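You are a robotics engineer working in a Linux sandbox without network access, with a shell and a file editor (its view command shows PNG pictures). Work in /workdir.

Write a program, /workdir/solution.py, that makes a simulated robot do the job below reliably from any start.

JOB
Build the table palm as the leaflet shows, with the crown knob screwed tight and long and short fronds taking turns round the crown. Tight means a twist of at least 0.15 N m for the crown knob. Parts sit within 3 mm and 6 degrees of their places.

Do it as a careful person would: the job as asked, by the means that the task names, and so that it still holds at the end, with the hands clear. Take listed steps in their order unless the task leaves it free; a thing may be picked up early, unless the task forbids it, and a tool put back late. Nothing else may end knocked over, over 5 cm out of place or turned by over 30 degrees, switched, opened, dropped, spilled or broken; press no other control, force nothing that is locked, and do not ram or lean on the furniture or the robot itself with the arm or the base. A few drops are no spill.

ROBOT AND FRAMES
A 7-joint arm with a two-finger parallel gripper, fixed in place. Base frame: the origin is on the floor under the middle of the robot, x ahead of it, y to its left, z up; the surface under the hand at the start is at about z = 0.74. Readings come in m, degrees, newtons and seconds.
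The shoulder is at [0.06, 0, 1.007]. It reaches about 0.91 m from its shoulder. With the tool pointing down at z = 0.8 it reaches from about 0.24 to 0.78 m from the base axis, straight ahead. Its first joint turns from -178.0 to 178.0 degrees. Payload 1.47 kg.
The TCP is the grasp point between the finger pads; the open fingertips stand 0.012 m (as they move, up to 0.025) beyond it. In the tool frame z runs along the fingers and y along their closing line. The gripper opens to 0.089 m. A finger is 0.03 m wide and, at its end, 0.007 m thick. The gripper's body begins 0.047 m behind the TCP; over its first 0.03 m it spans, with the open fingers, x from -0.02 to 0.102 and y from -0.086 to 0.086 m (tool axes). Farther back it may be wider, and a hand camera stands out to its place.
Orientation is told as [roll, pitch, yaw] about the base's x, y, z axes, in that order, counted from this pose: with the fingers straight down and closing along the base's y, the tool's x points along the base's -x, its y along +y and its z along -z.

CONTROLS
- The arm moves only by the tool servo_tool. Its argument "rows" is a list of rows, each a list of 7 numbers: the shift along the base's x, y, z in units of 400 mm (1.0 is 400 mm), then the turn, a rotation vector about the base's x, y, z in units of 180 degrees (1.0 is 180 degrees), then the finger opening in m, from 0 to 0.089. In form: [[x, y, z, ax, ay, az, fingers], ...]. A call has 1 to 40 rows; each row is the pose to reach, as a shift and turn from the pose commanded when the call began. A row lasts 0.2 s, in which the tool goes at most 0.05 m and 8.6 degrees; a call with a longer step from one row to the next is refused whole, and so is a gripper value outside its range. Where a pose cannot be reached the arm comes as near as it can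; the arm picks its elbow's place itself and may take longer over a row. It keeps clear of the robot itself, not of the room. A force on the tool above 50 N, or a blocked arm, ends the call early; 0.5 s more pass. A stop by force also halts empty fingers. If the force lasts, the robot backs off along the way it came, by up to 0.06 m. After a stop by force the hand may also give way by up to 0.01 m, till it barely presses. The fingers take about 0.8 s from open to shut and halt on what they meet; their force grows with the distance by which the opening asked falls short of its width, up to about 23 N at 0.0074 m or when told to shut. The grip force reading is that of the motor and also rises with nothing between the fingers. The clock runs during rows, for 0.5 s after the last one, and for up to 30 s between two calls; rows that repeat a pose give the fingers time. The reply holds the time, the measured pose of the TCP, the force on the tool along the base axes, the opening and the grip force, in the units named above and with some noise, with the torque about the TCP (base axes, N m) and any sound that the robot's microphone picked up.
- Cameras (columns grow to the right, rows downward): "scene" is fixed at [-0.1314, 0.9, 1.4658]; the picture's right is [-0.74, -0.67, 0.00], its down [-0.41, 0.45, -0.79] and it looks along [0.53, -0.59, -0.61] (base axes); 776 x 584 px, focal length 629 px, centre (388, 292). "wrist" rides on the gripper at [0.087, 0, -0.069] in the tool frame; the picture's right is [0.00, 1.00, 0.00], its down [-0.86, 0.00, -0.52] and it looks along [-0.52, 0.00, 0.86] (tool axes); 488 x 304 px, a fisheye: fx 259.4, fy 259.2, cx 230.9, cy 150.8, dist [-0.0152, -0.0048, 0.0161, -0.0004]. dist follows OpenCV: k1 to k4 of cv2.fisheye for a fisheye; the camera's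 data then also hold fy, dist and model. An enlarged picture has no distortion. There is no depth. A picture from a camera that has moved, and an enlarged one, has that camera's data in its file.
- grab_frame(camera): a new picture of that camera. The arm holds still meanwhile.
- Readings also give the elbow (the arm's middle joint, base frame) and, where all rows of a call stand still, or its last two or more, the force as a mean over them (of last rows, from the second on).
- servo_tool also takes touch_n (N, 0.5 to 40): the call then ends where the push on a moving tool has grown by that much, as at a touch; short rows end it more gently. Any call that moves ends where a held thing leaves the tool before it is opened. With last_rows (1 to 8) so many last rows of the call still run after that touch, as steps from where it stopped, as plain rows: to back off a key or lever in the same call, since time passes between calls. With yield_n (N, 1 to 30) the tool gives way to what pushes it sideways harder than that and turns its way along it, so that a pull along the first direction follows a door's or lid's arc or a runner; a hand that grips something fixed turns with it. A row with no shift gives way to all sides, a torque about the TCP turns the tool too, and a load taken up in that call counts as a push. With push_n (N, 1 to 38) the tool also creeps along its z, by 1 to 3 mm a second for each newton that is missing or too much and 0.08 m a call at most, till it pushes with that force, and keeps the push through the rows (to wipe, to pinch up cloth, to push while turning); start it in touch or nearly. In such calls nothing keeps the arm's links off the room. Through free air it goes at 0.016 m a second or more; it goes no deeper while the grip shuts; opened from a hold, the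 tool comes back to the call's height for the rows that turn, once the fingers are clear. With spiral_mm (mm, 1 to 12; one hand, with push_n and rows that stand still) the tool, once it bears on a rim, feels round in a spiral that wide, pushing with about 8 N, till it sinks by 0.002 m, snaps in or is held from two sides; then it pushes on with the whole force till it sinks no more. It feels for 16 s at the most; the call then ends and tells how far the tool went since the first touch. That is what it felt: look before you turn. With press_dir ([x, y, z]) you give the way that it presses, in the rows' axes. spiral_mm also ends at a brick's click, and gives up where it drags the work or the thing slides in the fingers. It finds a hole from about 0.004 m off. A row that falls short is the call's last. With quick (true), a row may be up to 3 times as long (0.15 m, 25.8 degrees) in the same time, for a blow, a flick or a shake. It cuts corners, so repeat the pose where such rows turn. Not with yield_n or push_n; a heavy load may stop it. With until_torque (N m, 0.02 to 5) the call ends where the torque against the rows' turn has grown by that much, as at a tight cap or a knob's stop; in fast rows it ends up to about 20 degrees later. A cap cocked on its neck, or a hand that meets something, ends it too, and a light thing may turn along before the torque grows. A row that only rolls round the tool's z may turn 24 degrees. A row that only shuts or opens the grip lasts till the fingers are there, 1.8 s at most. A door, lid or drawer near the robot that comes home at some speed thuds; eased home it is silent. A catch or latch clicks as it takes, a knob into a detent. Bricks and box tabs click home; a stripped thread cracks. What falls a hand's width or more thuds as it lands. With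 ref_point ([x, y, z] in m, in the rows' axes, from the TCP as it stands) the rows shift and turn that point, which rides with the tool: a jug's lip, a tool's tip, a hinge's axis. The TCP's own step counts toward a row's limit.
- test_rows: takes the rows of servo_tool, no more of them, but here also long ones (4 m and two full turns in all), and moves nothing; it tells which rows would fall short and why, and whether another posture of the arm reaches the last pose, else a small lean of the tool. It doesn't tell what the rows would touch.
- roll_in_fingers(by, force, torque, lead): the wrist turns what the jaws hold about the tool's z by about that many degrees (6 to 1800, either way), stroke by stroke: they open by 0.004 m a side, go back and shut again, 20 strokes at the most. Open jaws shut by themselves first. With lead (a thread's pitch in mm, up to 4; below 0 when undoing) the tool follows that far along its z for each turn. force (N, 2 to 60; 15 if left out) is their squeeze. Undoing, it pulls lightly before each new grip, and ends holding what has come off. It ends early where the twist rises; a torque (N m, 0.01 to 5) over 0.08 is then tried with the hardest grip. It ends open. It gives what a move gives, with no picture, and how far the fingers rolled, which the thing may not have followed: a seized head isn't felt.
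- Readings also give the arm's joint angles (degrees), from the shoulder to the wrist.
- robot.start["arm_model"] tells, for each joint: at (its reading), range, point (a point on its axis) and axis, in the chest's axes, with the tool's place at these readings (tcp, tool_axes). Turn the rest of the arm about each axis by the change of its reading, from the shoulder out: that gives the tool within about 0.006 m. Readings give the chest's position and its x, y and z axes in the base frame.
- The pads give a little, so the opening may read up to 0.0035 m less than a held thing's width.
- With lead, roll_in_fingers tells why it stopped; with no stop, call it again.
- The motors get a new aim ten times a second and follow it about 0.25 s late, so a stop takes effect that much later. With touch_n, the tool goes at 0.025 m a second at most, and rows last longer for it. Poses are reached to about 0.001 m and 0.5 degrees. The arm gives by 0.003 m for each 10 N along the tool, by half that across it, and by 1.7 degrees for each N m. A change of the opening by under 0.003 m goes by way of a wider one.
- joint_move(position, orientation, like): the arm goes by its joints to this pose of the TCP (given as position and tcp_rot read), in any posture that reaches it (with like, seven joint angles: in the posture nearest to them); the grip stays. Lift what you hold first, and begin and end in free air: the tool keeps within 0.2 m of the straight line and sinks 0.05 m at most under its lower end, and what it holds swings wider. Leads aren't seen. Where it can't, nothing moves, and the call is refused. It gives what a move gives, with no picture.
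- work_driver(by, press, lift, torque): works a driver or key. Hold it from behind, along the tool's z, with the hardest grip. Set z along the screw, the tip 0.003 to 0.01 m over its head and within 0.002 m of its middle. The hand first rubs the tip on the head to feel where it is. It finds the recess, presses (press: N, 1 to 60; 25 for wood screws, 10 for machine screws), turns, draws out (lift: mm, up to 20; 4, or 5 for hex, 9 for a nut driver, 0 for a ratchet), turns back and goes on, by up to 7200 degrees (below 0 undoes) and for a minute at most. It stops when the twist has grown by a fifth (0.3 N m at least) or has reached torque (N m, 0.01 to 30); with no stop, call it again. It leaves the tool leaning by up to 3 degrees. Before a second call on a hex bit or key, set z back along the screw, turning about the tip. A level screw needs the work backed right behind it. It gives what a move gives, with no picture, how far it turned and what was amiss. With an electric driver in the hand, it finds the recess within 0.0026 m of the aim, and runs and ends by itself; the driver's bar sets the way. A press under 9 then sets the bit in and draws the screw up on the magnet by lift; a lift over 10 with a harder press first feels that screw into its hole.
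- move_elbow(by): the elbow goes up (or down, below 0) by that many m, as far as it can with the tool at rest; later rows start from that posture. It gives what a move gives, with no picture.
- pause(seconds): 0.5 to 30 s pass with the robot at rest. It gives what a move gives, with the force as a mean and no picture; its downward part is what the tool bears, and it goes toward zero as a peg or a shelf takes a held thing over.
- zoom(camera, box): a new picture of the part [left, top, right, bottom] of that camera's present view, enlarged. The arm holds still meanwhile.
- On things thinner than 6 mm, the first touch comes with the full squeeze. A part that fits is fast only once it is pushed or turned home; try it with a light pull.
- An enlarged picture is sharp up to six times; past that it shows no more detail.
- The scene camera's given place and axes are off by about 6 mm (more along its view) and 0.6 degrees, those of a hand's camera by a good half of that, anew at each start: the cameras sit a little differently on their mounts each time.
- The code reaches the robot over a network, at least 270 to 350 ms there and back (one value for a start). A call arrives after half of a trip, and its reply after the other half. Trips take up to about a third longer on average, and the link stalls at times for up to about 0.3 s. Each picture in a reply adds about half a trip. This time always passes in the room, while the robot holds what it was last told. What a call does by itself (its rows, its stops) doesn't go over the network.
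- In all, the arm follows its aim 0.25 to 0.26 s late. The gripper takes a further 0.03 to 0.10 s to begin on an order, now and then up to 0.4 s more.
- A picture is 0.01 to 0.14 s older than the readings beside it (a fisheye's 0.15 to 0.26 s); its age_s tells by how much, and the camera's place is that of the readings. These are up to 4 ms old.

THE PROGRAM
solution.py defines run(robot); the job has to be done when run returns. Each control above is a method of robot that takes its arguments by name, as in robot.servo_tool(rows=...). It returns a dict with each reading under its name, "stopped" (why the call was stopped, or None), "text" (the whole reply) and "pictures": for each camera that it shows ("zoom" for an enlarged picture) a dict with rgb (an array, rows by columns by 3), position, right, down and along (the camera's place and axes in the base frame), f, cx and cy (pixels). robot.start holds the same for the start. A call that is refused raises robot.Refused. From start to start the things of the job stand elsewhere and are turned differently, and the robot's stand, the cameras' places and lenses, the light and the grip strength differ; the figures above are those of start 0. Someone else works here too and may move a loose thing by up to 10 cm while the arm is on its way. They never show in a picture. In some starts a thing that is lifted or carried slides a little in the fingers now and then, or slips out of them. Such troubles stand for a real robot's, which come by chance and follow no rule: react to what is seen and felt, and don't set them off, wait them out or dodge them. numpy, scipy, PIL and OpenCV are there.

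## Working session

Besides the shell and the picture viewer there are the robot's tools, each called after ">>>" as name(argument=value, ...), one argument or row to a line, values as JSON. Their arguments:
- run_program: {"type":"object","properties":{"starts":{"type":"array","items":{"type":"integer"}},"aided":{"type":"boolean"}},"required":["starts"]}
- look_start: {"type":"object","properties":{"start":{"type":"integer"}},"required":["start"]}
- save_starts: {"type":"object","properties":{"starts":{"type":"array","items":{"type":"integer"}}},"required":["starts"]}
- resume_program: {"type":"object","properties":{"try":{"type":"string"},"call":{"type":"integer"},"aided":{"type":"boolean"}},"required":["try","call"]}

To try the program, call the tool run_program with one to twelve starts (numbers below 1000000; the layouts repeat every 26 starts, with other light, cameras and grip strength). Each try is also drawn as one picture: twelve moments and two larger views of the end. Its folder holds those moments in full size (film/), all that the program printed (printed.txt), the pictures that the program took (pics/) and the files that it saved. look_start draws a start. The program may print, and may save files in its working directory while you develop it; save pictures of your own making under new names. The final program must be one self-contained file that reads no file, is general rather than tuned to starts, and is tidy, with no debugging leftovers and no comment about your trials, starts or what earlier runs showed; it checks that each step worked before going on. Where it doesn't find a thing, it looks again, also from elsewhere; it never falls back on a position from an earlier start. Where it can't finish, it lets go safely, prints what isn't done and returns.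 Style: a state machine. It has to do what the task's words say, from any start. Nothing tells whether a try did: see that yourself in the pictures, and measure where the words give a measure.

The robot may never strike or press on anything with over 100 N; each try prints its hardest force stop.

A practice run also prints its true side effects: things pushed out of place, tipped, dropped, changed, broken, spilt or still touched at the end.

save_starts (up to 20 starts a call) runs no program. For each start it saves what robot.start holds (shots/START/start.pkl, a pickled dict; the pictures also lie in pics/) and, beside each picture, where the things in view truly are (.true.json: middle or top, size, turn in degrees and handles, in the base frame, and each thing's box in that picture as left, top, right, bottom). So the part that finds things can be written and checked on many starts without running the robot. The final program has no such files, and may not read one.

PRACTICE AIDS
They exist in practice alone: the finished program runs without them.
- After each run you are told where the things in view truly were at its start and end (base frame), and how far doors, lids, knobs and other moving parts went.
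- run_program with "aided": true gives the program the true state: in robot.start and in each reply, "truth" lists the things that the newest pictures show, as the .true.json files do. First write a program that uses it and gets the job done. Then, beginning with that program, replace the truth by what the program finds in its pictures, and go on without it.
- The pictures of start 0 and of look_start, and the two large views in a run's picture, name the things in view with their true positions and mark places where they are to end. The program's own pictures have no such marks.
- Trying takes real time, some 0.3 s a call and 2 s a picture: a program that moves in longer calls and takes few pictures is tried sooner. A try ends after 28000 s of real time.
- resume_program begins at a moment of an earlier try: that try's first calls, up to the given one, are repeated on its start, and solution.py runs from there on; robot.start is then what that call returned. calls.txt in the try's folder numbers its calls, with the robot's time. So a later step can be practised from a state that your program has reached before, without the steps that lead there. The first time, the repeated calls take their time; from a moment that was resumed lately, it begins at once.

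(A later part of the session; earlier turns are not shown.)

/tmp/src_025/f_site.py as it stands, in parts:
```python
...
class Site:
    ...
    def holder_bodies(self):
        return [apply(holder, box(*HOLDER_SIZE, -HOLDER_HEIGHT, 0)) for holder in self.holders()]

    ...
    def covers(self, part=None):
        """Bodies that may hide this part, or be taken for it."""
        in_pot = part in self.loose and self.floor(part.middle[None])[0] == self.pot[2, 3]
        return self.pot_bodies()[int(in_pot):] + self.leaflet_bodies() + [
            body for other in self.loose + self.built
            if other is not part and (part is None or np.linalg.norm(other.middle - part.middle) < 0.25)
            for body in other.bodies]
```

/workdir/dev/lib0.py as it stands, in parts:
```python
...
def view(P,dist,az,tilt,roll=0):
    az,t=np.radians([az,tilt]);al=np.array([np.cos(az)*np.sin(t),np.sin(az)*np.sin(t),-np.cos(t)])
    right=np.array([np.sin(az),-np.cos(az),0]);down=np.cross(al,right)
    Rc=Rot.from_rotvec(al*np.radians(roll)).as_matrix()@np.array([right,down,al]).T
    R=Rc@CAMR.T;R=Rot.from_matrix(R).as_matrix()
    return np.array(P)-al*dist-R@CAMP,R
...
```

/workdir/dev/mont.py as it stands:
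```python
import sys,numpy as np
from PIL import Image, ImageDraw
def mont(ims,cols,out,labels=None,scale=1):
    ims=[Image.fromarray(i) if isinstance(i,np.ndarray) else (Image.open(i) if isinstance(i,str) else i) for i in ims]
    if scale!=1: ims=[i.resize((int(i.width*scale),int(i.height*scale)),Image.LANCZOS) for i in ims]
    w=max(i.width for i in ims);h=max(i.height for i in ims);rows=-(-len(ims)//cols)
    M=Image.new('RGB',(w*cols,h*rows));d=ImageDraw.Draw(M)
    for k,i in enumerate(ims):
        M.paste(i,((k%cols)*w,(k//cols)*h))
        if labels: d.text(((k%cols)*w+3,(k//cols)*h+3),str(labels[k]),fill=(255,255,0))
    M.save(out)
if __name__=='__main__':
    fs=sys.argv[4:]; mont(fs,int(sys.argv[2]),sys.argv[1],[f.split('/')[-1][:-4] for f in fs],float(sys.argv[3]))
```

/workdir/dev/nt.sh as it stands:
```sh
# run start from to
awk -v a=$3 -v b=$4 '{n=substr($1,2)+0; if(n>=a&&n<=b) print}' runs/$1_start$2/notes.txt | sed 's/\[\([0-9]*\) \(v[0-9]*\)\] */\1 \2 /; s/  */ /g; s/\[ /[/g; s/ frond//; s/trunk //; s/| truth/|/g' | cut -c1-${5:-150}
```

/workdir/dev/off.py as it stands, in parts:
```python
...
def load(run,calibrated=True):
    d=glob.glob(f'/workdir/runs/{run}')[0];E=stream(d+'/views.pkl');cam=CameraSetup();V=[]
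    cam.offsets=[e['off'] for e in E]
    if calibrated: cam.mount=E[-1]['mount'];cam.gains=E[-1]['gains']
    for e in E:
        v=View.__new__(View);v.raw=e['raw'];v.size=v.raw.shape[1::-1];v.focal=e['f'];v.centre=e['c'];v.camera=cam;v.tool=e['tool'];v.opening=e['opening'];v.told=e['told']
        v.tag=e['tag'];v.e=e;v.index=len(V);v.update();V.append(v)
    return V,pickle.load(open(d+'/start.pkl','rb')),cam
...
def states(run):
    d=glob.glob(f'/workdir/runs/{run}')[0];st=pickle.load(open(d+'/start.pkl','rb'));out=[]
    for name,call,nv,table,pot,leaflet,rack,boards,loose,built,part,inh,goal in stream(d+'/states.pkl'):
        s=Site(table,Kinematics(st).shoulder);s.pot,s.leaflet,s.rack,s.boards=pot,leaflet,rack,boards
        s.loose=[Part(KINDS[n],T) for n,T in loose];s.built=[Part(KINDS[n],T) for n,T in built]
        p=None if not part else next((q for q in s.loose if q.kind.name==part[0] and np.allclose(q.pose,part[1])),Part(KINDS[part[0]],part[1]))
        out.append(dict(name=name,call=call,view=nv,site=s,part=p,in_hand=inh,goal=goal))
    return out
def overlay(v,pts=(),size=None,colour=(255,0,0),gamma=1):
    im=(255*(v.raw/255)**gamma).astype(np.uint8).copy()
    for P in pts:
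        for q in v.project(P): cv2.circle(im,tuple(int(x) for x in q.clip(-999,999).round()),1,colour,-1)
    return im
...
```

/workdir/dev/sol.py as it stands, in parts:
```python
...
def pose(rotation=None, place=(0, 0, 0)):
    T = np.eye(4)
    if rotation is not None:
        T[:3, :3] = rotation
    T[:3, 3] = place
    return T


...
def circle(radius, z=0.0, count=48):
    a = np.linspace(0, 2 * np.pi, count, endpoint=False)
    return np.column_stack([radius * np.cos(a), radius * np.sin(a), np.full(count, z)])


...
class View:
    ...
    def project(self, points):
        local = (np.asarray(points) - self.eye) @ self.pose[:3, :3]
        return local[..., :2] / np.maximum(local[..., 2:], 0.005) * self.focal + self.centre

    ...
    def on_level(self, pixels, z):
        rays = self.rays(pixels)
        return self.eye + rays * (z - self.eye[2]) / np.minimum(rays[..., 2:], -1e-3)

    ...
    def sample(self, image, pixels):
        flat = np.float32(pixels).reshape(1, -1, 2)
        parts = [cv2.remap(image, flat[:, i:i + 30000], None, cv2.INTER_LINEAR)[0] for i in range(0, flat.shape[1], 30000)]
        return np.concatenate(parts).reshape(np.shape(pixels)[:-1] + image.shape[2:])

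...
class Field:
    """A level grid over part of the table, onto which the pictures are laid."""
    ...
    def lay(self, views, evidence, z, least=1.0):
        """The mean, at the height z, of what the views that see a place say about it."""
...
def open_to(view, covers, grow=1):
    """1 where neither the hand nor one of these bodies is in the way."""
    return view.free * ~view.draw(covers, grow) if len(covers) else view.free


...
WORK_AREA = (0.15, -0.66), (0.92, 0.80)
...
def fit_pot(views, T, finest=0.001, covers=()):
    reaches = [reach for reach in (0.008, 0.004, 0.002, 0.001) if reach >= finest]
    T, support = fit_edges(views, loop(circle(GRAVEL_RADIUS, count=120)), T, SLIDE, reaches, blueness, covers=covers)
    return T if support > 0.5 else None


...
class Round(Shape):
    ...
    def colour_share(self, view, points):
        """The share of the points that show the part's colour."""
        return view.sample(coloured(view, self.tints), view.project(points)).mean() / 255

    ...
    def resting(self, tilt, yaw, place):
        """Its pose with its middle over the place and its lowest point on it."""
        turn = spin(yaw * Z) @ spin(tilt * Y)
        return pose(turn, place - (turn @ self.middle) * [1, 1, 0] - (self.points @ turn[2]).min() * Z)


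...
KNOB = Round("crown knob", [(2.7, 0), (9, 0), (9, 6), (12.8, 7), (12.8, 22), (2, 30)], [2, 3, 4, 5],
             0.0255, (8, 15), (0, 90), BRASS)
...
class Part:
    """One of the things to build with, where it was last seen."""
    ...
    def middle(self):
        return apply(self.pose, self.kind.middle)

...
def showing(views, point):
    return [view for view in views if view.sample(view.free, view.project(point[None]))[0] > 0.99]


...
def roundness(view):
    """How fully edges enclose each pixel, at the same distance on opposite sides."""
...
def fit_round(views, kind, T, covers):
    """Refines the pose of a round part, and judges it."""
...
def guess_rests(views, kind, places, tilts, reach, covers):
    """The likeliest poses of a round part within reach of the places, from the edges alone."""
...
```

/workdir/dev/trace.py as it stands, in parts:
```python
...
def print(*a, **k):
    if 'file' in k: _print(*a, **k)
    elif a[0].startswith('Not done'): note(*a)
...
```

View /tmp/a.png

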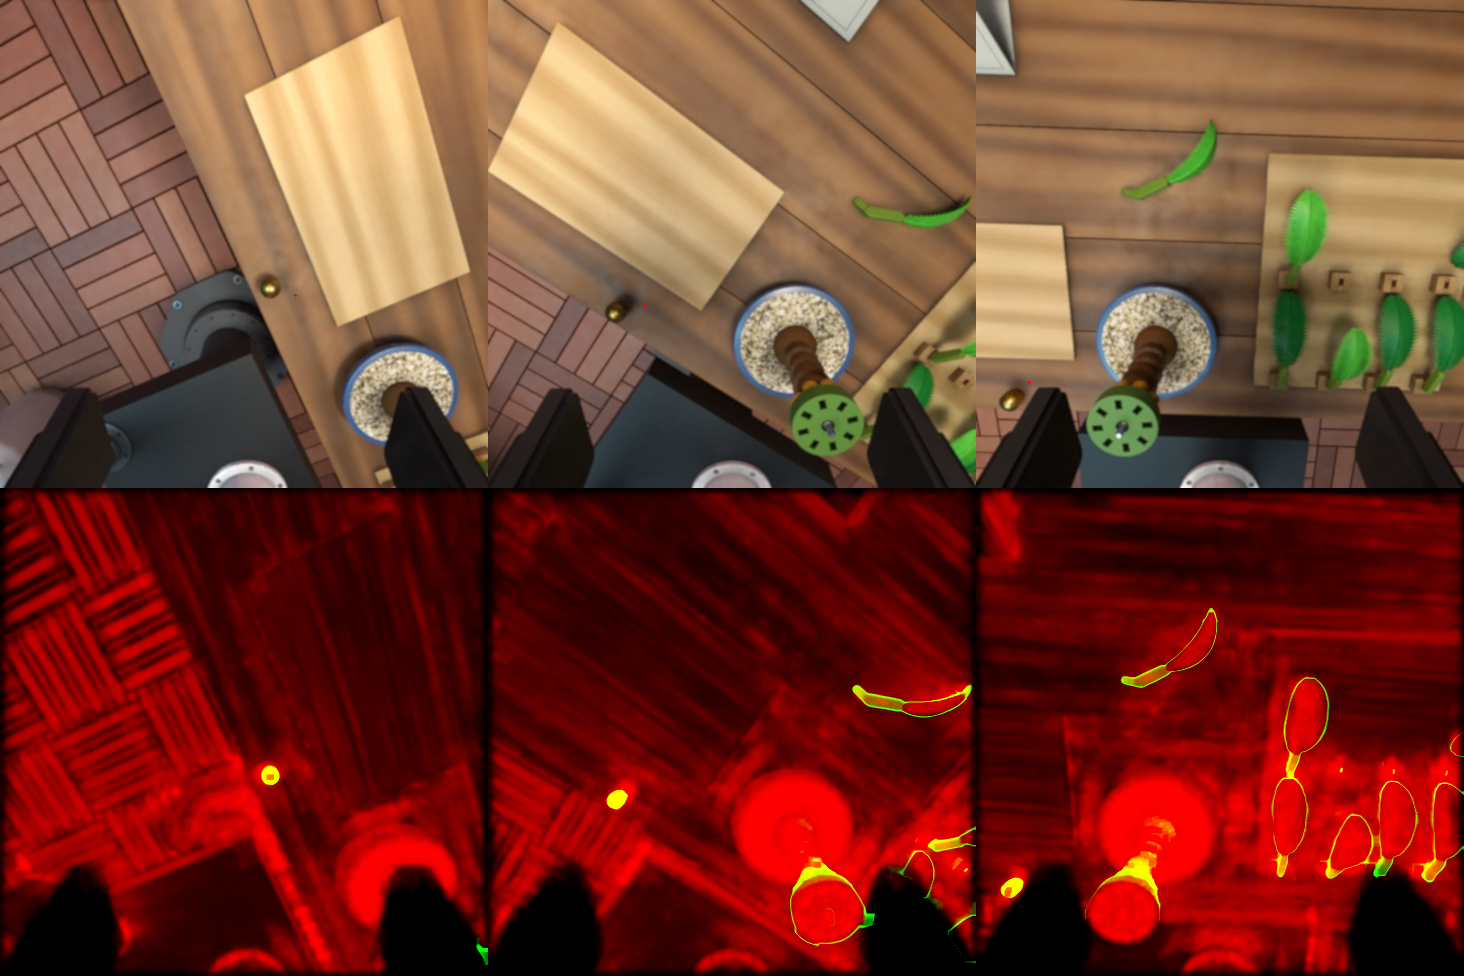

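```bash
cd /workdir; export OMP_NUM_THREADS=1; grep -n "WORK_AREA" src/*; cat src/f_site.py; cat > /tmp/k137.py <<'E'
import sys;sys.path.insert(0,'/workdir/dev')
from off import *
V,st,cam=load('025_start137')
S=states('025_start137')
for a,b in ((0,11),(75,86)):
    s=[s for s in S if s['name']=='map_table' and s['view']>=b][0]['site']
    views=V[a:b]
    if a: print(V[75].on_level([[269,286]],s.table+0.015),V[76].on_level([[616-488,311]],s.table+0.015), s.table)
    field=Field(*WORK_AREA,0.002);covers=s.covers()+s.holder_bodies()
    score = cv2.GaussianBlur(field.lay(views, lambda view: roundness(view) * open_to(view, covers), s.table+0.018), (0, 0), 1.5)
    print(field.low,score.shape)
    xs=field.low[0]+0.002*np.arange(score.shape[1]);ys=field.low[1]+0.002*np.arange(score.shape[0])
    sub=score*((xs<0.27)[None]&(abs(ys-0.3)<0.05)[:,None]);c=cv2.minMaxLoc(sub);print(c,xs[c[3][0]],ys[c[3][1]])
    place=np.array([xs[c[3][0]],ys[c[3][1]],s.table+0.018])
    seeing = sorted(showing(views, place), key=lambda view: np.linalg.norm(view.eye - place))[:3]
    print([v.index for v in seeing],[KNOB.colour_share(v,place+circle(0.009,count=16)) for v in seeing])
    for T in guess_rests(seeing,KNOB,[np.r_[place[:2],s.table]],(0,90),0.012,covers):
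        p,g=fit_round(seeing,KNOB,T,covers);print(p.middle,p.tilt,p.quality,g)
E
python /tmp/k137.py
```

```text
src/d_find.py:5:WORK_AREA = (0.15, -0.66), (0.92, 0.80)
src/d_find.py:19:def find_pot(views, level, low=WORK_AREA[0], high=WORK_AREA[1]):
src/d_find.py:118:    top, field = table + BOARD_HEIGHT, Field(*WORK_AREA, 0.003)
src/i_job.py:110:        grounds = [(WORK_AREA, site.table, False), ((gravel - 0.09, gravel + 0.09), gravel[2], True)]


# ---------------------------------------------------------------- what stands on the table

class Site:
    """All that is known of the table and the things on it, and of the robot's own column and mast."""
    ROD_RADIUS, ROD_LENGTH, STUD_LENGTH, SPREAD = 0.005, 0.184, 0.013, 0.145
    MAST = -0.17, 0.17

    def __init__(self, table, shoulder):
        self.table, self.shoulder = table, shoulder
        self.pot = self.leaflet = self.rack = None
        self.boards, self.loose, self.built = [], [], []

    def floor(self, points):
        """The height of what lies under each point: the table, a board or the gravel."""
        heights = np.full(len(points), self.table)
        for T, size in self.boards:
            heights[(np.abs(apply(inverse(T), points)[:, :2]) < np.array(size) / 2).all(1)] = T[2, 3]
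        heights[np.linalg.norm(points[:, :2] - self.pot[:2, 3], axis=1) < GRAVEL_RADIUS] = self.pot[2, 3]
        return heights

    def inside(self, points):
        """How far each point lies within the part of the table that the boards, the pot and the leaflet mark out."""
        marks = [apply(T, box(*size, 0, 0)) for T, size in self.boards] + [apply(self.pot, circle(POT_RADIUS))]
        if self.leaflet is not None:
            marks.append(apply(self.leaflet, box(0, SHEET_WIDTH, 0, 0)))
        sides = ConvexHull(np.vstack(marks)[:, :2]).equations
        return -(points[:, :2] @ sides[:, :2].T + sides[:, 2]).max(1)

    def holders(self):
        return [] if self.rack is None else [self.rack @ pose(None, place) for place in HOLDERS]

    def holder_of(self, frond):
        return next((holder for holder in self.holders()
                     if gap(holder, frond.pose)[0] < 0.009 and frond.pose[2, 2] > 0.95), None)

    def pot_bodies(self):
        return [apply(self.pot, lathed((60, -38), (76, -4), (76, 0))),
                apply(self.pot, lathed((5, 0), (5, 1000 * self.ROD_LENGTH)))]

    def leaflet_bodies(self):
        if self.leaflet is None:
            return []
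        front = sheet_points((0, SHEET_LENGTH), (-SHEET_WIDTH / 2, SHEET_WIDTH / 2))
        return [apply(self.leaflet, np.vstack([front, front * [1.4, 1, 0]]))]

    def holder_bodies(self):
        return [apply(holder, box(*HOLDER_SIZE, -HOLDER_HEIGHT, 0)) for holder in self.holders()]

    def move_pot(self, T):
        for part in self.built:
            part.pose = shifted(part.pose, T[:3, 3] - self.pot[:3, 3])
        self.pot = T

    def set_rack(self, T):
        """Of the two ways round, takes the one with more fronds in the holders, else the one nearer to the last."""
        def fit(candidate):
            self.rack = candidate
            return sum(self.holder_of(part) is not None for part in self.loose if part.kind in (LONG, SHORT)), candidate[:3, 0] @ last

        last = X if self.rack is None else self.rack[:3, 0]
        self.rack = max(T, T @ pose(spin(180 * Z)), key=fit)

    def move_rack(self, by):
        self.rack[:3, 3] += by

    def move_crown(self, T):
        """The pot and all that is built go along with the crown."""
        move = T @ inverse(self.crown().pose)
        self.pot = move @ self.pot
        for part in self.built:
            part.pose = move @ part.pose

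    def seat(self):
        """The height at which the next part of the trunk comes to rest."""
        return self.pot[2, 3] + sum(part.kind.height for part in self.built if part.kind in TRUNK)

    def planted(self):
        return [part for part in self.built if isinstance(part.kind, Frond)]

    def crown(self):
        return next(part for part in self.built if part.kind is CROWN)

    def slots(self):
        return [self.crown().pose @ slot for slot in SLOTS]

    def free_slots(self, kind):
        """The empty slots that this kind of frond may take, long and short taking turns."""
        slots = self.slots()
        taken = {min(range(8), key=lambda k: gap(slots[k], frond.pose)[0]): frond.kind for frond in self.planted()}
        return [slot for k, slot in enumerate(slots)
                if k not in taken and all((k - j) % 2 == (other is not kind) for j, other in taken.items())]

    def grown(self, frond):
        """The palm as it may be by the time of this frond, with nothing else lying about."""
        site = copy.copy(self)
        site.loose = []
        site.built = self.built + [Part(kind, slot) for kind in {LONG, frond.kind} for slot in self.free_slots(kind)]
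        return site

    def from_palm(self, points):
        """How far the points lie outside the spread of the finished palm."""
        return np.linalg.norm(points[..., :2] - self.pot[:2, 3], axis=-1) - self.SPREAD

    def canopy(self, points):
        """Heights that are safe even if someone has moved the pot or a part."""
        heights = np.full(len(points), self.table + (0.04 if self.loose else 0.115))
        tops = [(part.middle, 0.1 + part.kind.reach, apply(part.pose, part.kind.points)[:, 2].max()) for part in self.loose]
        if self.pot is not None:
            tops.append((self.pot[:3, 3], 0.25 if self.planted() else 0.135,
                         max([self.pot[2, 3] + self.ROD_LENGTH] + [part.cloud[:, 2].max() for part in self.built])))
        for middle, radius, top in tops:
            heights = np.maximum(heights, (top + 0.008) * (np.linalg.norm(points[:, :2] - middle[:2], axis=1) < radius))
        return heights

    def obstacles(self, without=None):
        base = self.shoulder * [1, 1, 0]
        column = np.vstack([circle(0.07, z, 24) for z in np.arange(0.75, 1.11, 0.02)])
        clouds = [(base + column, 0.01), (base + grid(*self.MAST, np.arange(0.75, 1.6, 0.01)), 0.025)]
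        if self.pot is None:
            return Obstacles(clouds, lambda points: self.table + 0.235, self.canopy)
        bowl = np.vstack([circle(r, 0, 80) for r in np.arange(POT_RADIUS, 0, -0.008)] + [circle(0.07, -0.018, 80)])
        clouds += [(apply(self.pot, bowl), 0.002),
                   (apply(self.pot, grid([0], [0], np.arange(0, self.ROD_LENGTH, 0.004))), self.ROD_RADIUS)]
        if self.leaflet is not None:
            sheet = sheet_points(np.linspace(0, SHEET_LENGTH, 20), np.linspace(-SHEET_WIDTH / 2, SHEET_WIDTH / 2, 28))
            clouds.append((apply(self.leaflet, np.vstack([sheet, sheet[::3] * [1.4, 1, 0]])), 0.012))
        for T, (length, width) in self.boards:
            rim = grid(np.linspace(-0.5, 0.5, 61), np.linspace(-0.5, 0.5, 61), [0])
            clouds.append((apply(T, rim[np.abs(rim).max(1) == 0.5] * [length, width, 0] - 0.003 * Z), 0.001))
        block = grid(*(np.linspace(-side / 2, side / 2, 6) for side in HOLDER_SIZE), (0, -0.008))
        clouds += [(apply(holder, block), 0.0) for holder in self.holders()]
        clouds += [(part.cloud, 0.0) for part in self.loose + self.built if part is not without]
        return Obstacles(clouds, self.floor, self.canopy)

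    def covers(self, part=None):
        """Bodies that may hide this part, or be taken for it."""
        in_pot = part in self.loose and self.floor(part.middle[None])[0] == self.pot[2, 3]
        return self.pot_bodies()[int(in_pot):] + self.leaflet_bodies() + [
            body for other in self.loose + self.built
            if other is not part and (part is None or np.linalg.norm(other.middle - part.middle) < 0.25)
            for body in other.bodies]
[ 0.15 -0.66] (731, 386)
(0.0, 0.998224675655365, (0, 0), (37, 478)) 0.22399999999999998 0.29600000000000004
[0, 1, 2] [np.float64(1.0), np.float64(1.0), np.float64(0.8806372549019608)]
[0.2243 0.2949 0.7538] 3.7427485810753596 0.7623338 24.350067
[0.2254 0.2947 0.7534] 88.07936934128189 0.67808324 11.712482
[0.2252 0.2955 0.7544] 89.27916453176127 0.66665167 9.997746
[0.2227 0.2966 0.7527] 89.34240953055735 0.691346 13.701895
[0.2227 0.2948 0.7532] 90.63731533779371 0.67748713 11.623067
[0.224  0.2939 0.7535] 85.63892595340509 0.6684693 10.270393
[0.2244 0.2935 0.751 ] 91.36726069068689 0.6874468 13.117012
[[0.2243 0.2957 0.7548]] [[0.2239 0.2954 0.7548]] 0.7398423418312235
[ 0.15 -0.66] (731, 386)
(0.0, 0.9979876279830933, (0, 0), (37, 478)) 0.22399999999999998 0.29600000000000004
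[75, 76, 77] [np.float64(1.0), np.float64(0.9147058823529411), np.float64(0.875)]
[0.224  0.2951 0.7536] 4.254869173333361 0.7349999 20.24998
[0.2253 0.2946 0.7529] 91.69592473135233 0.6585154 8.777306
[0.2244 0.2961 0.7518] 91.03565647756827 0.64467347 6.7010164
[0.2222 0.2967 0.7516] 90.02380197243733 0.67338955 11.00843
[0.2227 0.2947 0.7529] 88.01555715869631 0.6599343 8.990139
[0.2238 0.2941 0.7528] 87.00839653788076 0.6490477 7.357147
[0.2236 0.2937 0.7507] 88.30139452690013 0.680724 12.108601
```

```bash
cd /workdir; export OMP_NUM_THREADS=1; sed -n '/^def fit_outline/,/^class /p' src/c_fit.py | head -90; ls -d runs/02*; cat > /tmp/kq.py <<'E'
import sys;sys.path.insert(0,'/workdir/dev')
from off import *
import os
out=[]
for d in sorted(glob.glob('/workdir/runs/02[05]_*')):
    r=os.path.basename(d)
    V,st,cam=load(r);S=states(r)
    ch=[s for s in S if s['name']=='choose'][0];site=ch['site']
    k=[p for p in site.loose if p.kind is KNOB]
    if k: kp=k[0]
    elif '137' in r: kp=Part(KNOB,KNOB.resting(0,0,np.array([0.224,0.295,site.table])))
    else: print(r,'none');continue
    sv=[v for v in V[:19] if v.tag=='survey']
    seeing=sorted(showing(sv,kp.middle),key=lambda v:np.linalg.norm(v.eye-kp.middle))[:3]
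    q=fit_round(seeing,KNOB,kp.pose,site.covers(kp))[0].quality
    ins=[i for i,s in enumerate(S) if s['name']=='inspect' and s['part'] is not None and s['part'].kind is KNOB]
    qc=None;vs=[]
    if ins:
        s=S[ins[0]];vs=V[s['view']:s['view']+2];qc=fit_round(vs,KNOB,s['part'].pose,s['site'].covers(s['part']))[0].quality
    print(r,kp.middle.round(3),round(kp.tilt),'survey',round(float(q),2),'close',qc,cam.gains,flush=True)
    out.append((r,kp.pose,[(v.raw,v.focal,v.centre,v.pose,v.tool,v.opening) for v in seeing],cam.gains,s['part'].pose if ins else None,[(v.raw,v.focal,v.centre,v.pose,v.tool,v.opening) for v in vs]))
pickle.dump(out,open('/tmp/knobs.pkl','wb'))
E
python /tmp/kq.py
```

```text
def fit_outline(views, shape, T, freedom, cells, image, covers=(), stiffness=0.02, about=None):
    """Moves a thing till its outline matches an image of each view, in ever finer cells.

    Returns its pose, the overlap (0 to 1) of outline and image, and how many whole views of it there are.
    """
    about = shape.middle if about is None else about
    lever = np.linalg.norm(np.ptp(shape.points, axis=0)) / 3
    masks = [np.float32(view.lit * ~view.draw(covers, 1)) for view in views]
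    start, change, windows = T, np.zeros(len(freedom)), []
    for cell in cells:
        steps = 0.4 * cell * np.abs(freedom) @ np.repeat([1000, np.degrees(1 / lever)], 3)
        windows = [Window(view, shape, T, cell, image(view), mask) for view, mask in zip(views, masks)]

        def misses(x):
            moved = nudged(start, x @ freedom, about)
            return np.concatenate([window.misses(moved) for window in windows])

        for _ in range(5):
            for window in windows:
                window.watch(T)
            if sum(window.band.sum() for window in windows) < 20:
                return T, 0.0, 0.0
            miss = misses(change)
            J = np.column_stack([(misses(change + step) - misses(change - step)) / 2 for step in np.diag(steps)]) / steps
            weight = 1 / (1 + (miss / 0.5) ** 2)
            step = -np.linalg.solve(J.T @ (J * weight[:, None]) + np.diag(stiffness + 0.02 / steps ** 2),
                                    J.T @ (weight * miss) + stiffness * change)
            size = np.abs(step / steps).max()
            change = change + step * min(1.3, 6 / max(size, 1e-9))
            T = nudged(start, change @ freedom, about)
            if size < 0.2:
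                break
    common = either = sights = 0.0
    for window in windows:
        window.watch(T)
        drawn = window.render(T)
        common += np.minimum(drawn, window.seen)[window.band].sum()
        either += np.maximum(drawn, window.seen)[window.band].sum()
        sights += drawn[window.band].sum() / max(drawn.sum(), 1)
    return T, common / max(either, 1), sights
runs/020_start104
runs/020_start106
runs/020_start107
runs/020_start108
runs/020_start109
runs/020_start110
runs/020_start111
runs/020_start113
runs/020_start114
runs/020_start115
runs/021_start0
runs/022_start0
runs/023_start0
runs/024_start0
runs/025_start130
runs/025_start131
runs/025_start132
runs/025_start133
runs/025_start135
runs/025_start137
runs/025_start138
runs/025_start139
runs/025_start140
runs/025_start141
020_start104 [0.512 0.521 0.755] 5 survey 0.87 close 0.93478024 [1.0045 1.     1.0106]
020_start106 [0.267 0.028 0.755] 4 survey 0.87 close 0.9561855 [0.9538 1.     1.0707]
020_start107 [0.516 0.258 0.755] 3 survey 0.9 close 0.94428766 [0.999  1.     1.0202]
020_start108 [0.473 0.292 0.764] 2 survey 0.9 close 0.9417994 [0.9767 1.     1.0365]
020_start109 [0.32  0.397 0.765] 2 survey 0.87 close 0.94539267 [0.9828 1.     1.0457]
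020_start110 [0.288 0.381 0.755] 1 survey 0.86 close 0.94677037 [0.9808 1.     0.9866]
020_start111 [0.224 0.295 0.755] 3 survey 0.82 close 0.95595896 [0.9947 1.     1.0354]
020_start113 [0.386 0.433 0.764] 4 survey 0.87 close 0.9407188 [0.9661 1.     1.0045]
020_start114 [0.433 0.357 0.762] 1 survey 0.89 close 0.9472189 [0.963  1.     1.0016]
020_start115 [0.376 0.329 0.764] 1 survey 0.86 close 0.93746763 [0.9731 1.     0.9659]
025_start130 [0.512 0.521 0.756] 4 survey 0.91 close 0.94387305 [0.9472 1.     1.0124]
025_start131 [0.382 0.306 0.755] 1 survey 0.88 close 0.9487137 [0.97   1.     0.9838]
025_start132 [0.267 0.028 0.754] 3 survey 0.91 close 0.9320993 [0.9654 1.     1.0051]
025_start133 [0.516 0.257 0.756] 3 survey 0.88 close 0.9486754 [1.0059 1.     0.999 ]
025_start135 [0.32  0.398 0.765] 0 survey 0.89 close 0.9515488 [1.0043 1.     0.9903]
025_start137 [0.224 0.295 0.755] 0 survey 0.76 close None [0.9535 1.     1.0693]
025_start138 [0.313 0.392 0.764] 3 survey 0.82 close 0.9453845 [1. 1. 1.]
025_start139 [0.386 0.432 0.764] 3 survey 0.87 close 0.9543608 [0.9973 1.     0.9147]
025_start140 [0.434 0.357 0.762] 1 survey 0.87 close 0.95222354 [0.9853 1.     1.031 ]
025_start141 [0.376 0.329 0.765] 1 survey 0.92 close 0.94092923 [0.9732 1.     1.0623]
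```

```bash
cd /workdir; export OMP_NUM_THREADS=1; sed -n 1,36p src/d_find.py; sed -n 62,132p src/d_find.py; head -12 runs/025_start138/notes.txt | cut -c1-220; grep -n -i "trouble\|lost" runs/025_start138/notes.txt | cut -c1-200; cat runs/025_start138/printed.txt | head
```

```text
# ---------------------------------------------------------------- the pot, the leaflet and the boards

WORK_AREA = (0.15, -0.66), (0.92, 0.80)
TABLE_HEIGHT = 0.74
POT_HEIGHT, POT_RADIUS, GRAVEL_RADIUS = 0.038, 0.076, 0.068
GRAVEL_TINT = np.array([-0.04, 0.14])
SHEET_WIDTH, SHEET_LENGTH, SHEET_SLOPE = 0.42, 0.297, 59.0
BOARD_HEIGHT, PARTS_BOARD, RACK_BOARD = 0.008, (0.18, 0.30), (0.30, 0.26)
HOLDER_SIZE, HOLDER_HEIGHT = (0.022, 0.024), 0.016
HOLDERS = grid((-0.1343, 0.0055), (-0.0975, -0.0325, 0.0325, 0.0975), [HOLDER_HEIGHT])


def blueness(view):
    return view.cached("blueness", lambda: (view.rgb[..., 2] - view.rgb[..., 0]) / 80)


def find_pot(views, level, low=WORK_AREA[0], high=WORK_AREA[1]):
    """The middle of the gravel, from the newest view that shows the pot's blue rim, or None."""
    field = Field(low, high, 0.002)
    rim, inside = circle(0.072, count=40), circle(0.062, count=40)
    for view in reversed(views):
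        blue = field.lay([view], lambda v: np.clip((v.tint[0] - v.tint[1] - 0.05) * 4, 0, 1), level)
        score = field.gather([blue] * 40 + [-blue] * 40, np.vstack([rim, inside])) / 40
        for _, T in field.peaks(score, None, level, 0.1, 0.35)[:1]:
            return T
    return None


def fit_pot(views, T, finest=0.001, covers=()):
    reaches = [reach for reach in (0.008, 0.004, 0.002, 0.001) if reach >= finest]
    T, support = fit_edges(views, loop(circle(GRAVEL_RADIUS, count=120)), T, SLIDE, reaches, blueness, covers=covers)
    return T if support > 0.5 else None


            place = corner + step * np.r_[np.add([i + a - reach, j + b - reach], fine), 0]
            rows.append((k, n, *views[k].project(place)))
    return np.array(rows)


def calibrate(camera, views, centre):
    """Sets the camera's mount so that all views agree on the gravel. Returns the gravel's height, or None."""
    rows = match_gravel(views, centre)
    which, patch = rows[:, 0].astype(int), np.unique(rows[:, 1], return_inverse=True)[1]
    if (np.bincount(which) > 30).sum() < 6:
        return None

    def misses(x):
        camera.mount = pose(spin(x[3:6]), x[:3] / 1000)
        places = np.zeros((len(rows), 2))
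        for k, view in enumerate(views):
            view.update()
            places[which == k] = view.on_level(rows[which == k, 2:], centre[2] + x[6] / 1000)[:, :2]
        mean = np.column_stack([np.bincount(patch, places[:, i]) / np.bincount(patch) for i in (0, 1)])
        return np.r_[((places - mean[patch]) * 30 / mean.std(0).mean()).ravel(), 0.05 * x[:3]]

    fit = least_squares(misses, np.zeros(7), loss="soft_l1", f_scale=0.15)
    if np.median(np.abs(misses(fit.x))) > 0.25:
        camera.mount = np.eye(4)
        return None
    return centre[2] + fit.x[6] / 1000


def sheet_points(ups, acrosses):
    return np.array([up * heading(0, SHEET_SLOPE) + across * Y for up in ups for across in acrosses])


def find_leaflet(views, table):
    """The pose of the middle of the leaflet's lower edge, x pointing behind it, or None."""
    def paper(view):
        a, b = view.tint
        return view.cached("paper", lambda: np.float32((np.abs(a - 0.03) < 0.11) & (np.abs(b) < 0.13) & (view.rgb[..., 1] > 45)))

    field, edge = Field((0.1, -0.8), (1.2, 1.0), 0.006), SHEET_WIDTH / 2
    ups = (0.008, 0.05, 0.10, 0.15)
    on = np.vstack([sheet_points(ups[:1], np.linspace(0.008 - edge, edge - 0.008, 16)),
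                    sheet_points(ups[1:], np.linspace(0.008 - edge, edge - 0.008, 5))])
    off = np.vstack([grid([-0.008], np.linspace(-edge, edge, 16), [0]), sheet_points(ups, (-edge - 0.01, edge + 0.01))])
    levels = {z: field.lay(views, paper, table + z) for z in set(on[:, 2]) | set(off[:, 2])}
    layers = [levels[z] for z in on[:, 2]] + [-levels[z] for z in off[:, 2]]
    score, turned = field.search(layers, np.vstack([on, off]), range(-180, 180, 2))
    found = field.peaks(score, turned, table, 0.3, 0.25)
    return found[0][1] if found else None


def find_board(views, table, size):
    """The pose of the middle of a light board's top, or None."""
    def lightness(view):
        return view.cached("lightness", lambda: contrast(view)[..., 1] * np.float32(view.tint[0] < 0.1)
                           + np.float32(view.tint[0] >= 0.1) * np.median(contrast(view)[..., 1]))

    top, field = table + BOARD_HEIGHT, Field(*WORK_AREA, 0.003)
    light = cv2.GaussianBlur(field.lay(views, lightness, top, 1e-3), (0, 0), 1)
    slope = [np.clip(cv2.Sobel(light, cv2.CV_32F, *order) / 0.5, -1, 1) for order in ((1, 0), (0, 1))]
    outline = rectangle(*size, count=10)
    best = (0.3, None)
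    for yaw in range(-90, 90, 2):
        turn = spin(yaw * Z)
        inward = [slope[0] * n[0] + slope[1] * n[1] for n in np.cross(Z, outline[::10, 3:]) @ turn.T]
        score = field.gather([side for side in inward for _ in range(10)], outline[:, :3] @ turn.T) / len(outline)
        j, i = np.unravel_index(score.argmax(), score.shape)
        if score[j, i] > best[0]:
            best = score[j, i], pose(turn, [*(field.low + field.step * np.array([i, j])), top])
    if best[1] is None:
        return None
    return fit_edges(views, rectangle(*size, count=20), best[1], FLAT, (0.005, 0.003, 0.002), lightness)[0]
[0 v0] >> survey  t 0.0
[45 v11] >> calibrate  t 60.0
[80 v19] >> map_table  t 114.8
[80 v19]    map [('cocori', 0.95), ('crowcr', 0.8), ('crowkn', 0.81), ('longfr', 0.92), ('longfr', 0.92), ('longfr', 0.92), ('longfr', 0.93), ('shorfr', 0.9), ('shorfr', 0.92), ('shorfr', 0.93), ('shorfr', 0.94), ('trunf
[80 v19] >> choose  t 114.8
[80 v19] >> inspect trunk foot t 114.8
[86 v21]    refit q1.00 moved 0.0 [362.7 648.4 748.7] yaw0 tilt0.0 | truth d[-0.3  0.4  0.7] yaw-86 tilt0
[86 v21] >> pick trunk foot t 155.8
[86 v21]    plan thread cost 4.1 tilt 10/10 tip [1. 4. 5.] x [0.3 1.  0.2] goal [516.9 236.6 962.7] yaw-45 tilt0.0
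[89 v22]    refit q0.99 moved 0.1 [362.7 648.4 748.7] yaw0 tilt0.0 | truth d[-0.3  0.4  0.7] yaw-86 tilt0
[94 v22]    width 0.0542
[94 v22] >> lift trunk foot t 187.6
309:[931 v137] !! plant Lost the palm is not where it was
337:[1032 v156] !! plant Lost the palm is not where it was
```

```bash
cd /workdir; export OMP_NUM_THREADS=1; cat > /tmp/b138.py <<'E'
import sys;sys.path.insert(0,'/workdir/dev')
from off import *
V,st,cam=load('025_start138');S=states('025_start138')
for s in S[:3]: print(s['name'],None if s['site'].pot is None else s['site'].pot[:3,3])
c0=S[1]['site'].pot[:3,3];c1=S[2]['site'].pot[:3,3]
for v in V[:19]:
    for c in (c0,c1):
        gravel = np.vstack([circle(radius, count=200) for radius in (0.03, 0.04, 0.05)]) + c
        print(v.index,round(float(v.sample(v.free, v.project(gravel)).min()),2), fit_pot([v],pose(None,c),0.004) is not None,end=' | ')
    print()
ims=[overlay(v,[circle(0.068,count=40)+c0]) for v in V[11:19]]
ims+=[overlay(V[1],[circle(0.068,count=40)+c0]),overlay(V[2],[circle(0.068,count=40)+c0])]
mont(ims,5,'/tmp/a.png',scale=0.6)
E
python /tmp/b138.py; bash dev/nt.sh 025 138 900 1060 200
```

```text
survey None
calibrate [0.522 0.242 0.778]
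map_table [0.5169 0.2366 0.7787]
0 0.0 False | 0 0.0 False | 
1 1.0 False | 1 1.0 True | 
2 1.0 False | 2 1.0 True | 
3 0.0 False | 3 0.0 False | 
4 0.0 False | 4 0.0 False | 
5 0.0 False | 5 0.0 False | 
6 0.0 False | 6 0.0 False | 
7 0.0 False | 7 0.0 True | 
8 1.0 False | 8 1.0 True | 
9 0.0 False | 9 0.0 True | 
10 0.0 False | 10 0.0 False | 
11 1.0 False | 11 1.0 True | 
12 1.0 False | 12 1.0 True | 
13 1.0 False | 13 1.0 True | 
14 1.0 False | 14 1.0 True | 
15 1.0 False | 15 1.0 True | 
16 1.0 False | 16 1.0 True | 
17 1.0 True | 17 1.0 True | 
18 1.0 False | 18 1.0 True | 
914 v135 refit q0.95 moved 1.3 [411. 12.6 767. ] yaw1 tilt3.3 | d[1.7 1.1 1.2] yaw0 tilt3
914 v135 >> pick short t 1758.9
914 v135 plan plant cost 25.2 tilt 7/10 tip [9. 0. 16.] x [1. 0. 0.2] goal [535.1 225.4 950.7] yaw-28 tilt0.0
920 v136 refit q0.95 moved 0.2 [411. 12.5 766.9] yaw0 tilt3.3 | d[1.6 0.8 1.1] yaw0 tilt3
923 v136 width 0.008
923 v136 >> lift short t 1778.3
926 v136 weight 0.14
927 v136 >> plant short t 1784.7
931 v137 crownfit None
931 v137 knobfit [-0.5 3.6 0. ] 0.8 0.48 
931 v137 pot None
931 v137 !! plant Lost the palm is not where it was
931 v137 >> recover short t 1791.3
931 v137 >> park short t 1791.3
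936 v138 inhand prior | d[0.9 -0.4 -0.8] yaw0 tilt0 [-0.8 0. -0.4] [-0. -1.6 0. ] | d[0.9 -0.4 -1.9] yaw0 tilt0
939 v138 press 3 part at [409.8 12.7 780.8] off [-0.6 0.1 20.9] F [-0.8 -0.8 -0.2]
946 v138 press 3 part at [408.9 12.5 765.5] off [0.4 0.2 5.6] F [-0.7 0.5 0.4]
947 v138 press 5 part at [408.9 12.5 765.5] off [0. 0. 4.6] F [-0.3 0.4 0.5]
950 v138 >> survey short t 1821.3
995 v149 pot [0.6 -3.9 0. ]
995 v149 >> map_table short t 1886.6
995 v149 map [('shorfr', 0.93)] cpu 13
995 v149 >> measure_crown short t 1886.6
1005 v152 crownfit (array([0.1, 0.1, 0. ]), np.float64(0.6), ' | d[0.1 0.2 0.7] yaw150 tilt0', 'my yaw', np.float64(150.6))
1005 v152 crown [517.1 236.2 928.7] yaw151 tilt0.0 | d[0.1 0.2 0.7] yaw150 tilt0
1005 v152 >> look_ahead short t 1914.7
1005 v152 >> choose short t 1914.7
1005 v152 >> inspect short t 1914.7
1013 v154 refit q0.96 moved 0.6 [410.7 11.9 766.9] yaw-1 tilt3.4 | d[1.4 -0.8 1. ] yaw0 tilt3
1013 v154 >> pick short t 1931.0
1013 v154 plan plant cost 35.3 tilt 7/10 tip [9. 0. 16.] x [1. 0. 0.2] goal [534.8 226.2 950.7] yaw-29 tilt0.0
1019 v155 refit q0.96 moved 0.1 [410.8 11.9 766.8] yaw-0 tilt3.4 | d[1.4 -0.3 0.9] yaw0 tilt3
1024 v155 width 0.0082
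1024 v155 >> lift short t 1952.2
1027 v155 weight 0.1
1028 v155 >> plant short t 1958.6
1032 v156 crownfit None
1032 v156 knobfit [-1.3 3.9 0. ] 0.75 0.51 
1032 v156 pot None
1032 v156 !! plant Lost the palm is not where it was
1032 v156 >> recover short t 1965.2
1032 v156 >> park short t 1965.2
1037 v157 inhand prior | d[2.8 0.2 0.3] yaw0 tilt0 [-0.8 0. -0.4] [-0. -1.8 0. ] | d[2.8 0.2 -1. ] yaw0 tilt0
1043 v157 press 3 part at [410.6 12.5 767.1] off [0.2 0.5 7.2] F [0.3 -0.2 0.5]
1044 v157 press 5 part at [410.8 12.3 767. ] off [0.5 0. 6.1] F [0.5 -0.1 1.8]
1047 v157 >> survey short t 1989.2
```

View /tmp/a.png

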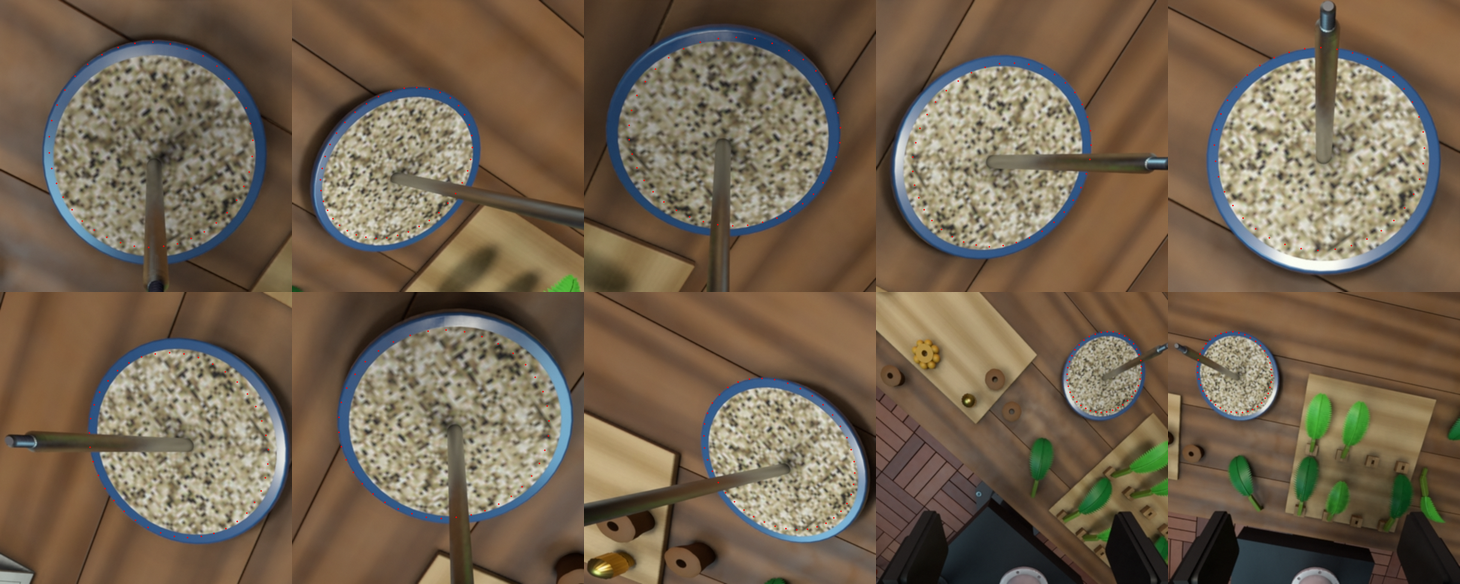

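```bash
cd /workdir; sed -n '/^class Kinematics/,$p' src/a_core.py; grep -n "!!" runs/025_start135/notes.txt runs/025_start140/notes.txt runs/025_start130/notes.txt runs/025_start139/notes.txt | cut -c1-230
```

```text
class Kinematics:
    """The arm's joints, as the robot describes them at the start."""

    def __init__(self, start):
        model = start["arm_model"]
        chest = pose(np.array(start["chest axes"]).T, start["chest position"])
        self.zero = np.array(model["at"])
        self.low, self.high = np.array(model["range"]).T + [[4], [-4]]
        self.points = apply(chest, model["point"])
        self.axes = unit(np.array(model["axis"]) @ chest[:3, :3].T)
        self.home = chest @ pose(np.array(model["tool_axes"]).T, model["tcp"])
        self.home[:3, :3] = frame(self.home[:3, 2], self.home[:3, 0])
        self.shoulder = self.points[1]

    def forward(self, joints):
        """The tool's pose, and a point on each joint's axis with that axis."""
        R, t = np.eye(3), np.zeros(3)
        points, axes = np.empty((7, 3)), np.empty((7, 3))
        for i, change in enumerate(joints - self.zero):
            points[i], axes[i] = R @ self.points[i] + t, R @ self.axes[i]
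            R = R @ spin(self.axes[i] * change)
            t = points[i] - R @ self.points[i]
        return pose(R, t) @ self.home, points, axes

    def solve(self, goal, seed, relax=0.0):
        """Joints near the seed that reach the goal, or None. relax draws the elbow upright."""
        joints = np.array(seed, float)
        for count in range(40):
            T, points, axes = self.forward(joints)
            turn = cv2.Rodrigues(goal[:3, :3] @ T[:3, :3].T)[0].ravel()
            error = np.r_[goal[:3, 3] - T[:3, 3], 0.3 * turn]
            pull = relax if count < 10 else 0.0
            if not pull and np.linalg.norm(error) < 2e-4:
                return joints
            J = np.vstack([np.cross(axes, T[:3, 3] - points).T, 0.3 * axes.T])
            wish = -pull * np.radians(joints) * [0, 0, 1, 0, 0.3, 0, 0]
            step = np.degrees(wish + J.T @ np.linalg.solve(J @ J.T + 1e-4 * np.eye(6), error - J @ wish))
            joints += step * min(1.0, 25 / max(np.abs(step).max(), 1e-9))
            joints[:6] = np.clip(joints[:6], self.low[:6], self.high[:6])
        return None

    def posture(self, goal):
        """A natural posture for the goal, elbow up and the wrist within its range, or None."""
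        bearing = azimuth_of(goal[:3, 3] - self.shoulder)
        for swing in (0, 35, -35):
            seed = np.array([bearing - swing, 0, swing, 120, 0, 60, 0.0])
            level = self.forward(seed)[0]
            seed[6] = azimuth_of(level[:3, :3].T @ frame(level[:3, 2], goal[:3, 0])[:, 0])
            joints = self.solve(goal, seed, relax=0.0 if swing else 0.4)
            if joints is None:
                return None
            joints[6] = wrap(joints[6])
            if self.low[6] < joints[6] < self.high[6]:
                return joints
        return None

    def strain(self, joints):
        """0 for a comfortable posture, rising to about 1 at the end of a joint or with the arm stretched out."""
        room = np.minimum(joints - self.low, self.high - joints).min()
        return max(1 - room / 15, 0) + max((55 - joints[3]) / 22, 0)

    def is_easy(self, goal):
        joints = self.posture(goal)
        return joints is not None and self.strain(joints) < 0.9

    def links(self, joints):
        """Centres of balls that cover the arm from the upper arm to the wrist. Near its base the arm minds itself."""
        _, points, axes = self.forward(joints)
        shoulder, upper, elbow, wrist, flange = points[[1, 2, 3, 4, 6]]
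        forearm = np.linspace(wrist + axes[4] * (axes[4] @ (elbow - wrist)), wrist, 9)
        spine = np.vstack([forearm, np.linspace(wrist, flange, 4)[1:3], np.linspace(shoulder, upper, 7)[4:], elbow])
        breadth = np.vstack([np.outer([0.028] * 9 + [0.02, 0.01], axes[5]), np.outer([0.035] * 4, axes[3])])
        neck = np.linspace(flange + axes[6] * (axes[6] @ (wrist - flange)), flange, 3)
        balls = np.vstack([spine + breadth, spine - breadth, neck])
        return balls[(np.linalg.norm(balls[:, :2] - shoulder[:2], axis=1) > 0.165) | (balls[:, 2] > shoulder[2] + 0.19)]

    def drift(self, joints, planned):
        """How far the elbow is from its planned place. A degree at any joint counts as a millimetre."""
        return max(np.linalg.norm(self.forward(joints)[1][3] - self.forward(planned)[1][3]), np.abs(joints - planned).max() / 1000)


class Obstacles:
    """Points to keep clear of, each with a margin of its own.

    floor gives the height of the ground under points; canopy gives a height that is safe even if things were moved.
    """
    LINK_RADIUS = 0.047

    def __init__(self, clouds, floor, canopy):
        self.points = np.vstack([points for points, _ in clouds])
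        self.margins = np.concatenate([np.zeros(len(points)) + margin for points, margin in clouds])
        self.tree = cKDTree(self.points)
        self.floor, self.canopy = floor, canopy

    def within(self, centre, radius):
        near = np.linalg.norm(self.points - centre, axis=1) < radius
        return Obstacles([(self.points[near], self.margins[near]), (centre[None] - Z, 0.0)], self.floor, self.canopy)

    def hand(self, tool, opening, sweep=0.0):
        """The least distance of the hand, as it comes so far along its fingers. Its tips may go close to the ground."""
        corners = apply(tool, hand_corners(opening).reshape(-1, 3))
        heights = corners[:, 2] - self.floor(corners)
        clear = min(heights[16:].min(), max(heights[:16].min(), 6 * heights[:16].min() - 0.003), 0.03)
        x, y, z = np.float32(tool[:3, :3].T @ (self.points - tool[:3, 3]).T)
        y = np.abs(y)
        near = (z < 0.055) & (z > -0.29) & (y < 0.11) & (x < 0.135) & (x > -0.09) & ((z < -0.015) | (np.abs(x) < 0.045))
        if clear > 0 and near.any():
            low, high = hand_boxes(opening)
            low, high = np.float32(low - sweep * Z)[high[:, 1] > 0], np.float32(high)[high[:, 1] > 0]
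            beyond = [np.maximum(low[:, [i]] - v[near], v[near] - high[:, [i]]) for i, v in enumerate((x, y, z))]
            distance = np.sqrt(sum(np.maximum(b, 0) ** 2 for b in beyond)) + np.minimum(np.maximum.reduce(beyond), 0)
            clear = min(clear, (distance.min(0) - self.margins[near]).min())
        return clear

    def cloud(self, points, radius=0.0):
        distance, nearest = self.tree.query(points, distance_upper_bound=radius + 0.06)
        distance -= np.append(self.margins, 0)[nearest]
        return np.minimum(distance, points[:, 2] - self.floor(points)).min(initial=1.0) - radius

    def arm(self, links):
        return self.cloud(links, self.LINK_RADIUS)

    def way_out(self, place):
        """The level direction that leads away from what stands higher than this place."""
        offsets = place - self.points
        return unit(offsets[(offsets[:, 2] < -0.04) & (np.linalg.norm(offsets[:, :2], axis=1) < 0.2)].sum(0) * [1, 1, 0])

    def hides(self, eye, target, radius):
        """The share of a ball round the target that things between it and the eye cover."""
        depth = np.linalg.norm(target - eye)
        local = (self.points - eye) @ frame(target - eye, X + 0.1 * Y)
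        local = local[(local[:, 2] > 0.02) & (local[:, 2] < depth - 0.035)]
        seen = local[:, :2] * depth / local[:, 2:]
        cells = np.floor(seen[np.linalg.norm(seen, axis=1) < radius] / radius * 3)
        return len(np.unique(cells, axis=0)) / 32
runs/025_start135/notes.txt:149:[472 v78] !! inspect Trouble joint_move was refused: it found no way there; nothing moved
runs/025_start135/notes.txt:153:[474 v78] !! inspect Trouble joint_move was refused: it found no way there; nothing moved
runs/025_start135/notes.txt:157:[476 v78] !! inspect Trouble joint_move was refused: it found no way there; nothing moved
runs/025_start135/notes.txt:161:[478 v78] !! inspect Trouble joint_move was refused: it found no way there; nothing moved
runs/025_start135/notes.txt:165:[480 v78] !! inspect Trouble joint_move was refused: it found no way there; nothing moved
runs/025_start135/notes.txt:169:[482 v78] !! inspect Trouble joint_move was refused: it found no way there; nothing moved
runs/025_start135/notes.txt:173:[484 v78] !! inspect Trouble joint_move was refused: it found no way there; nothing moved
runs/025_start135/notes.txt:177:[486 v78] !! inspect Trouble joint_move was refused: it found no way there; nothing moved
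runs/025_start135/notes.txt:181:[488 v78] !! inspect Trouble joint_move was refused: it found no way there; nothing moved
runs/025_start140/notes.txt:11:[112 v22] !! pick Lost the fingers have no proper hold of the trunk foot
runs/025_start140/notes.txt:151:[484 v89] !! lift Trouble the short frond has rolled between the fingers
runs/025_start140/notes.txt:299:[909 v148] !! park Trouble joint_move was refused: it found no way there; nothing moved
runs/025_start140/notes.txt:332:[1078 v154] !! park Lost the short frond does not go in
runs/025_start130/notes.txt:244:[714 v115] !! check_frond Trouble the short frond is not home in its slot
runs/025_start130/notes.txt:252:[727 v118] !! pick Trouble the fingers met something before the short frond
runs/025_start130/notes.txt:260:[740 v121] !! pick Trouble the fingers met something before the short frond
runs/025_start130/notes.txt:268:[757 v124] !! pick Trouble the fingers met something before the short frond
runs/025_start139/notes.txt:167:[498 v86] !! inspect Lost the long frond is not where it was
```

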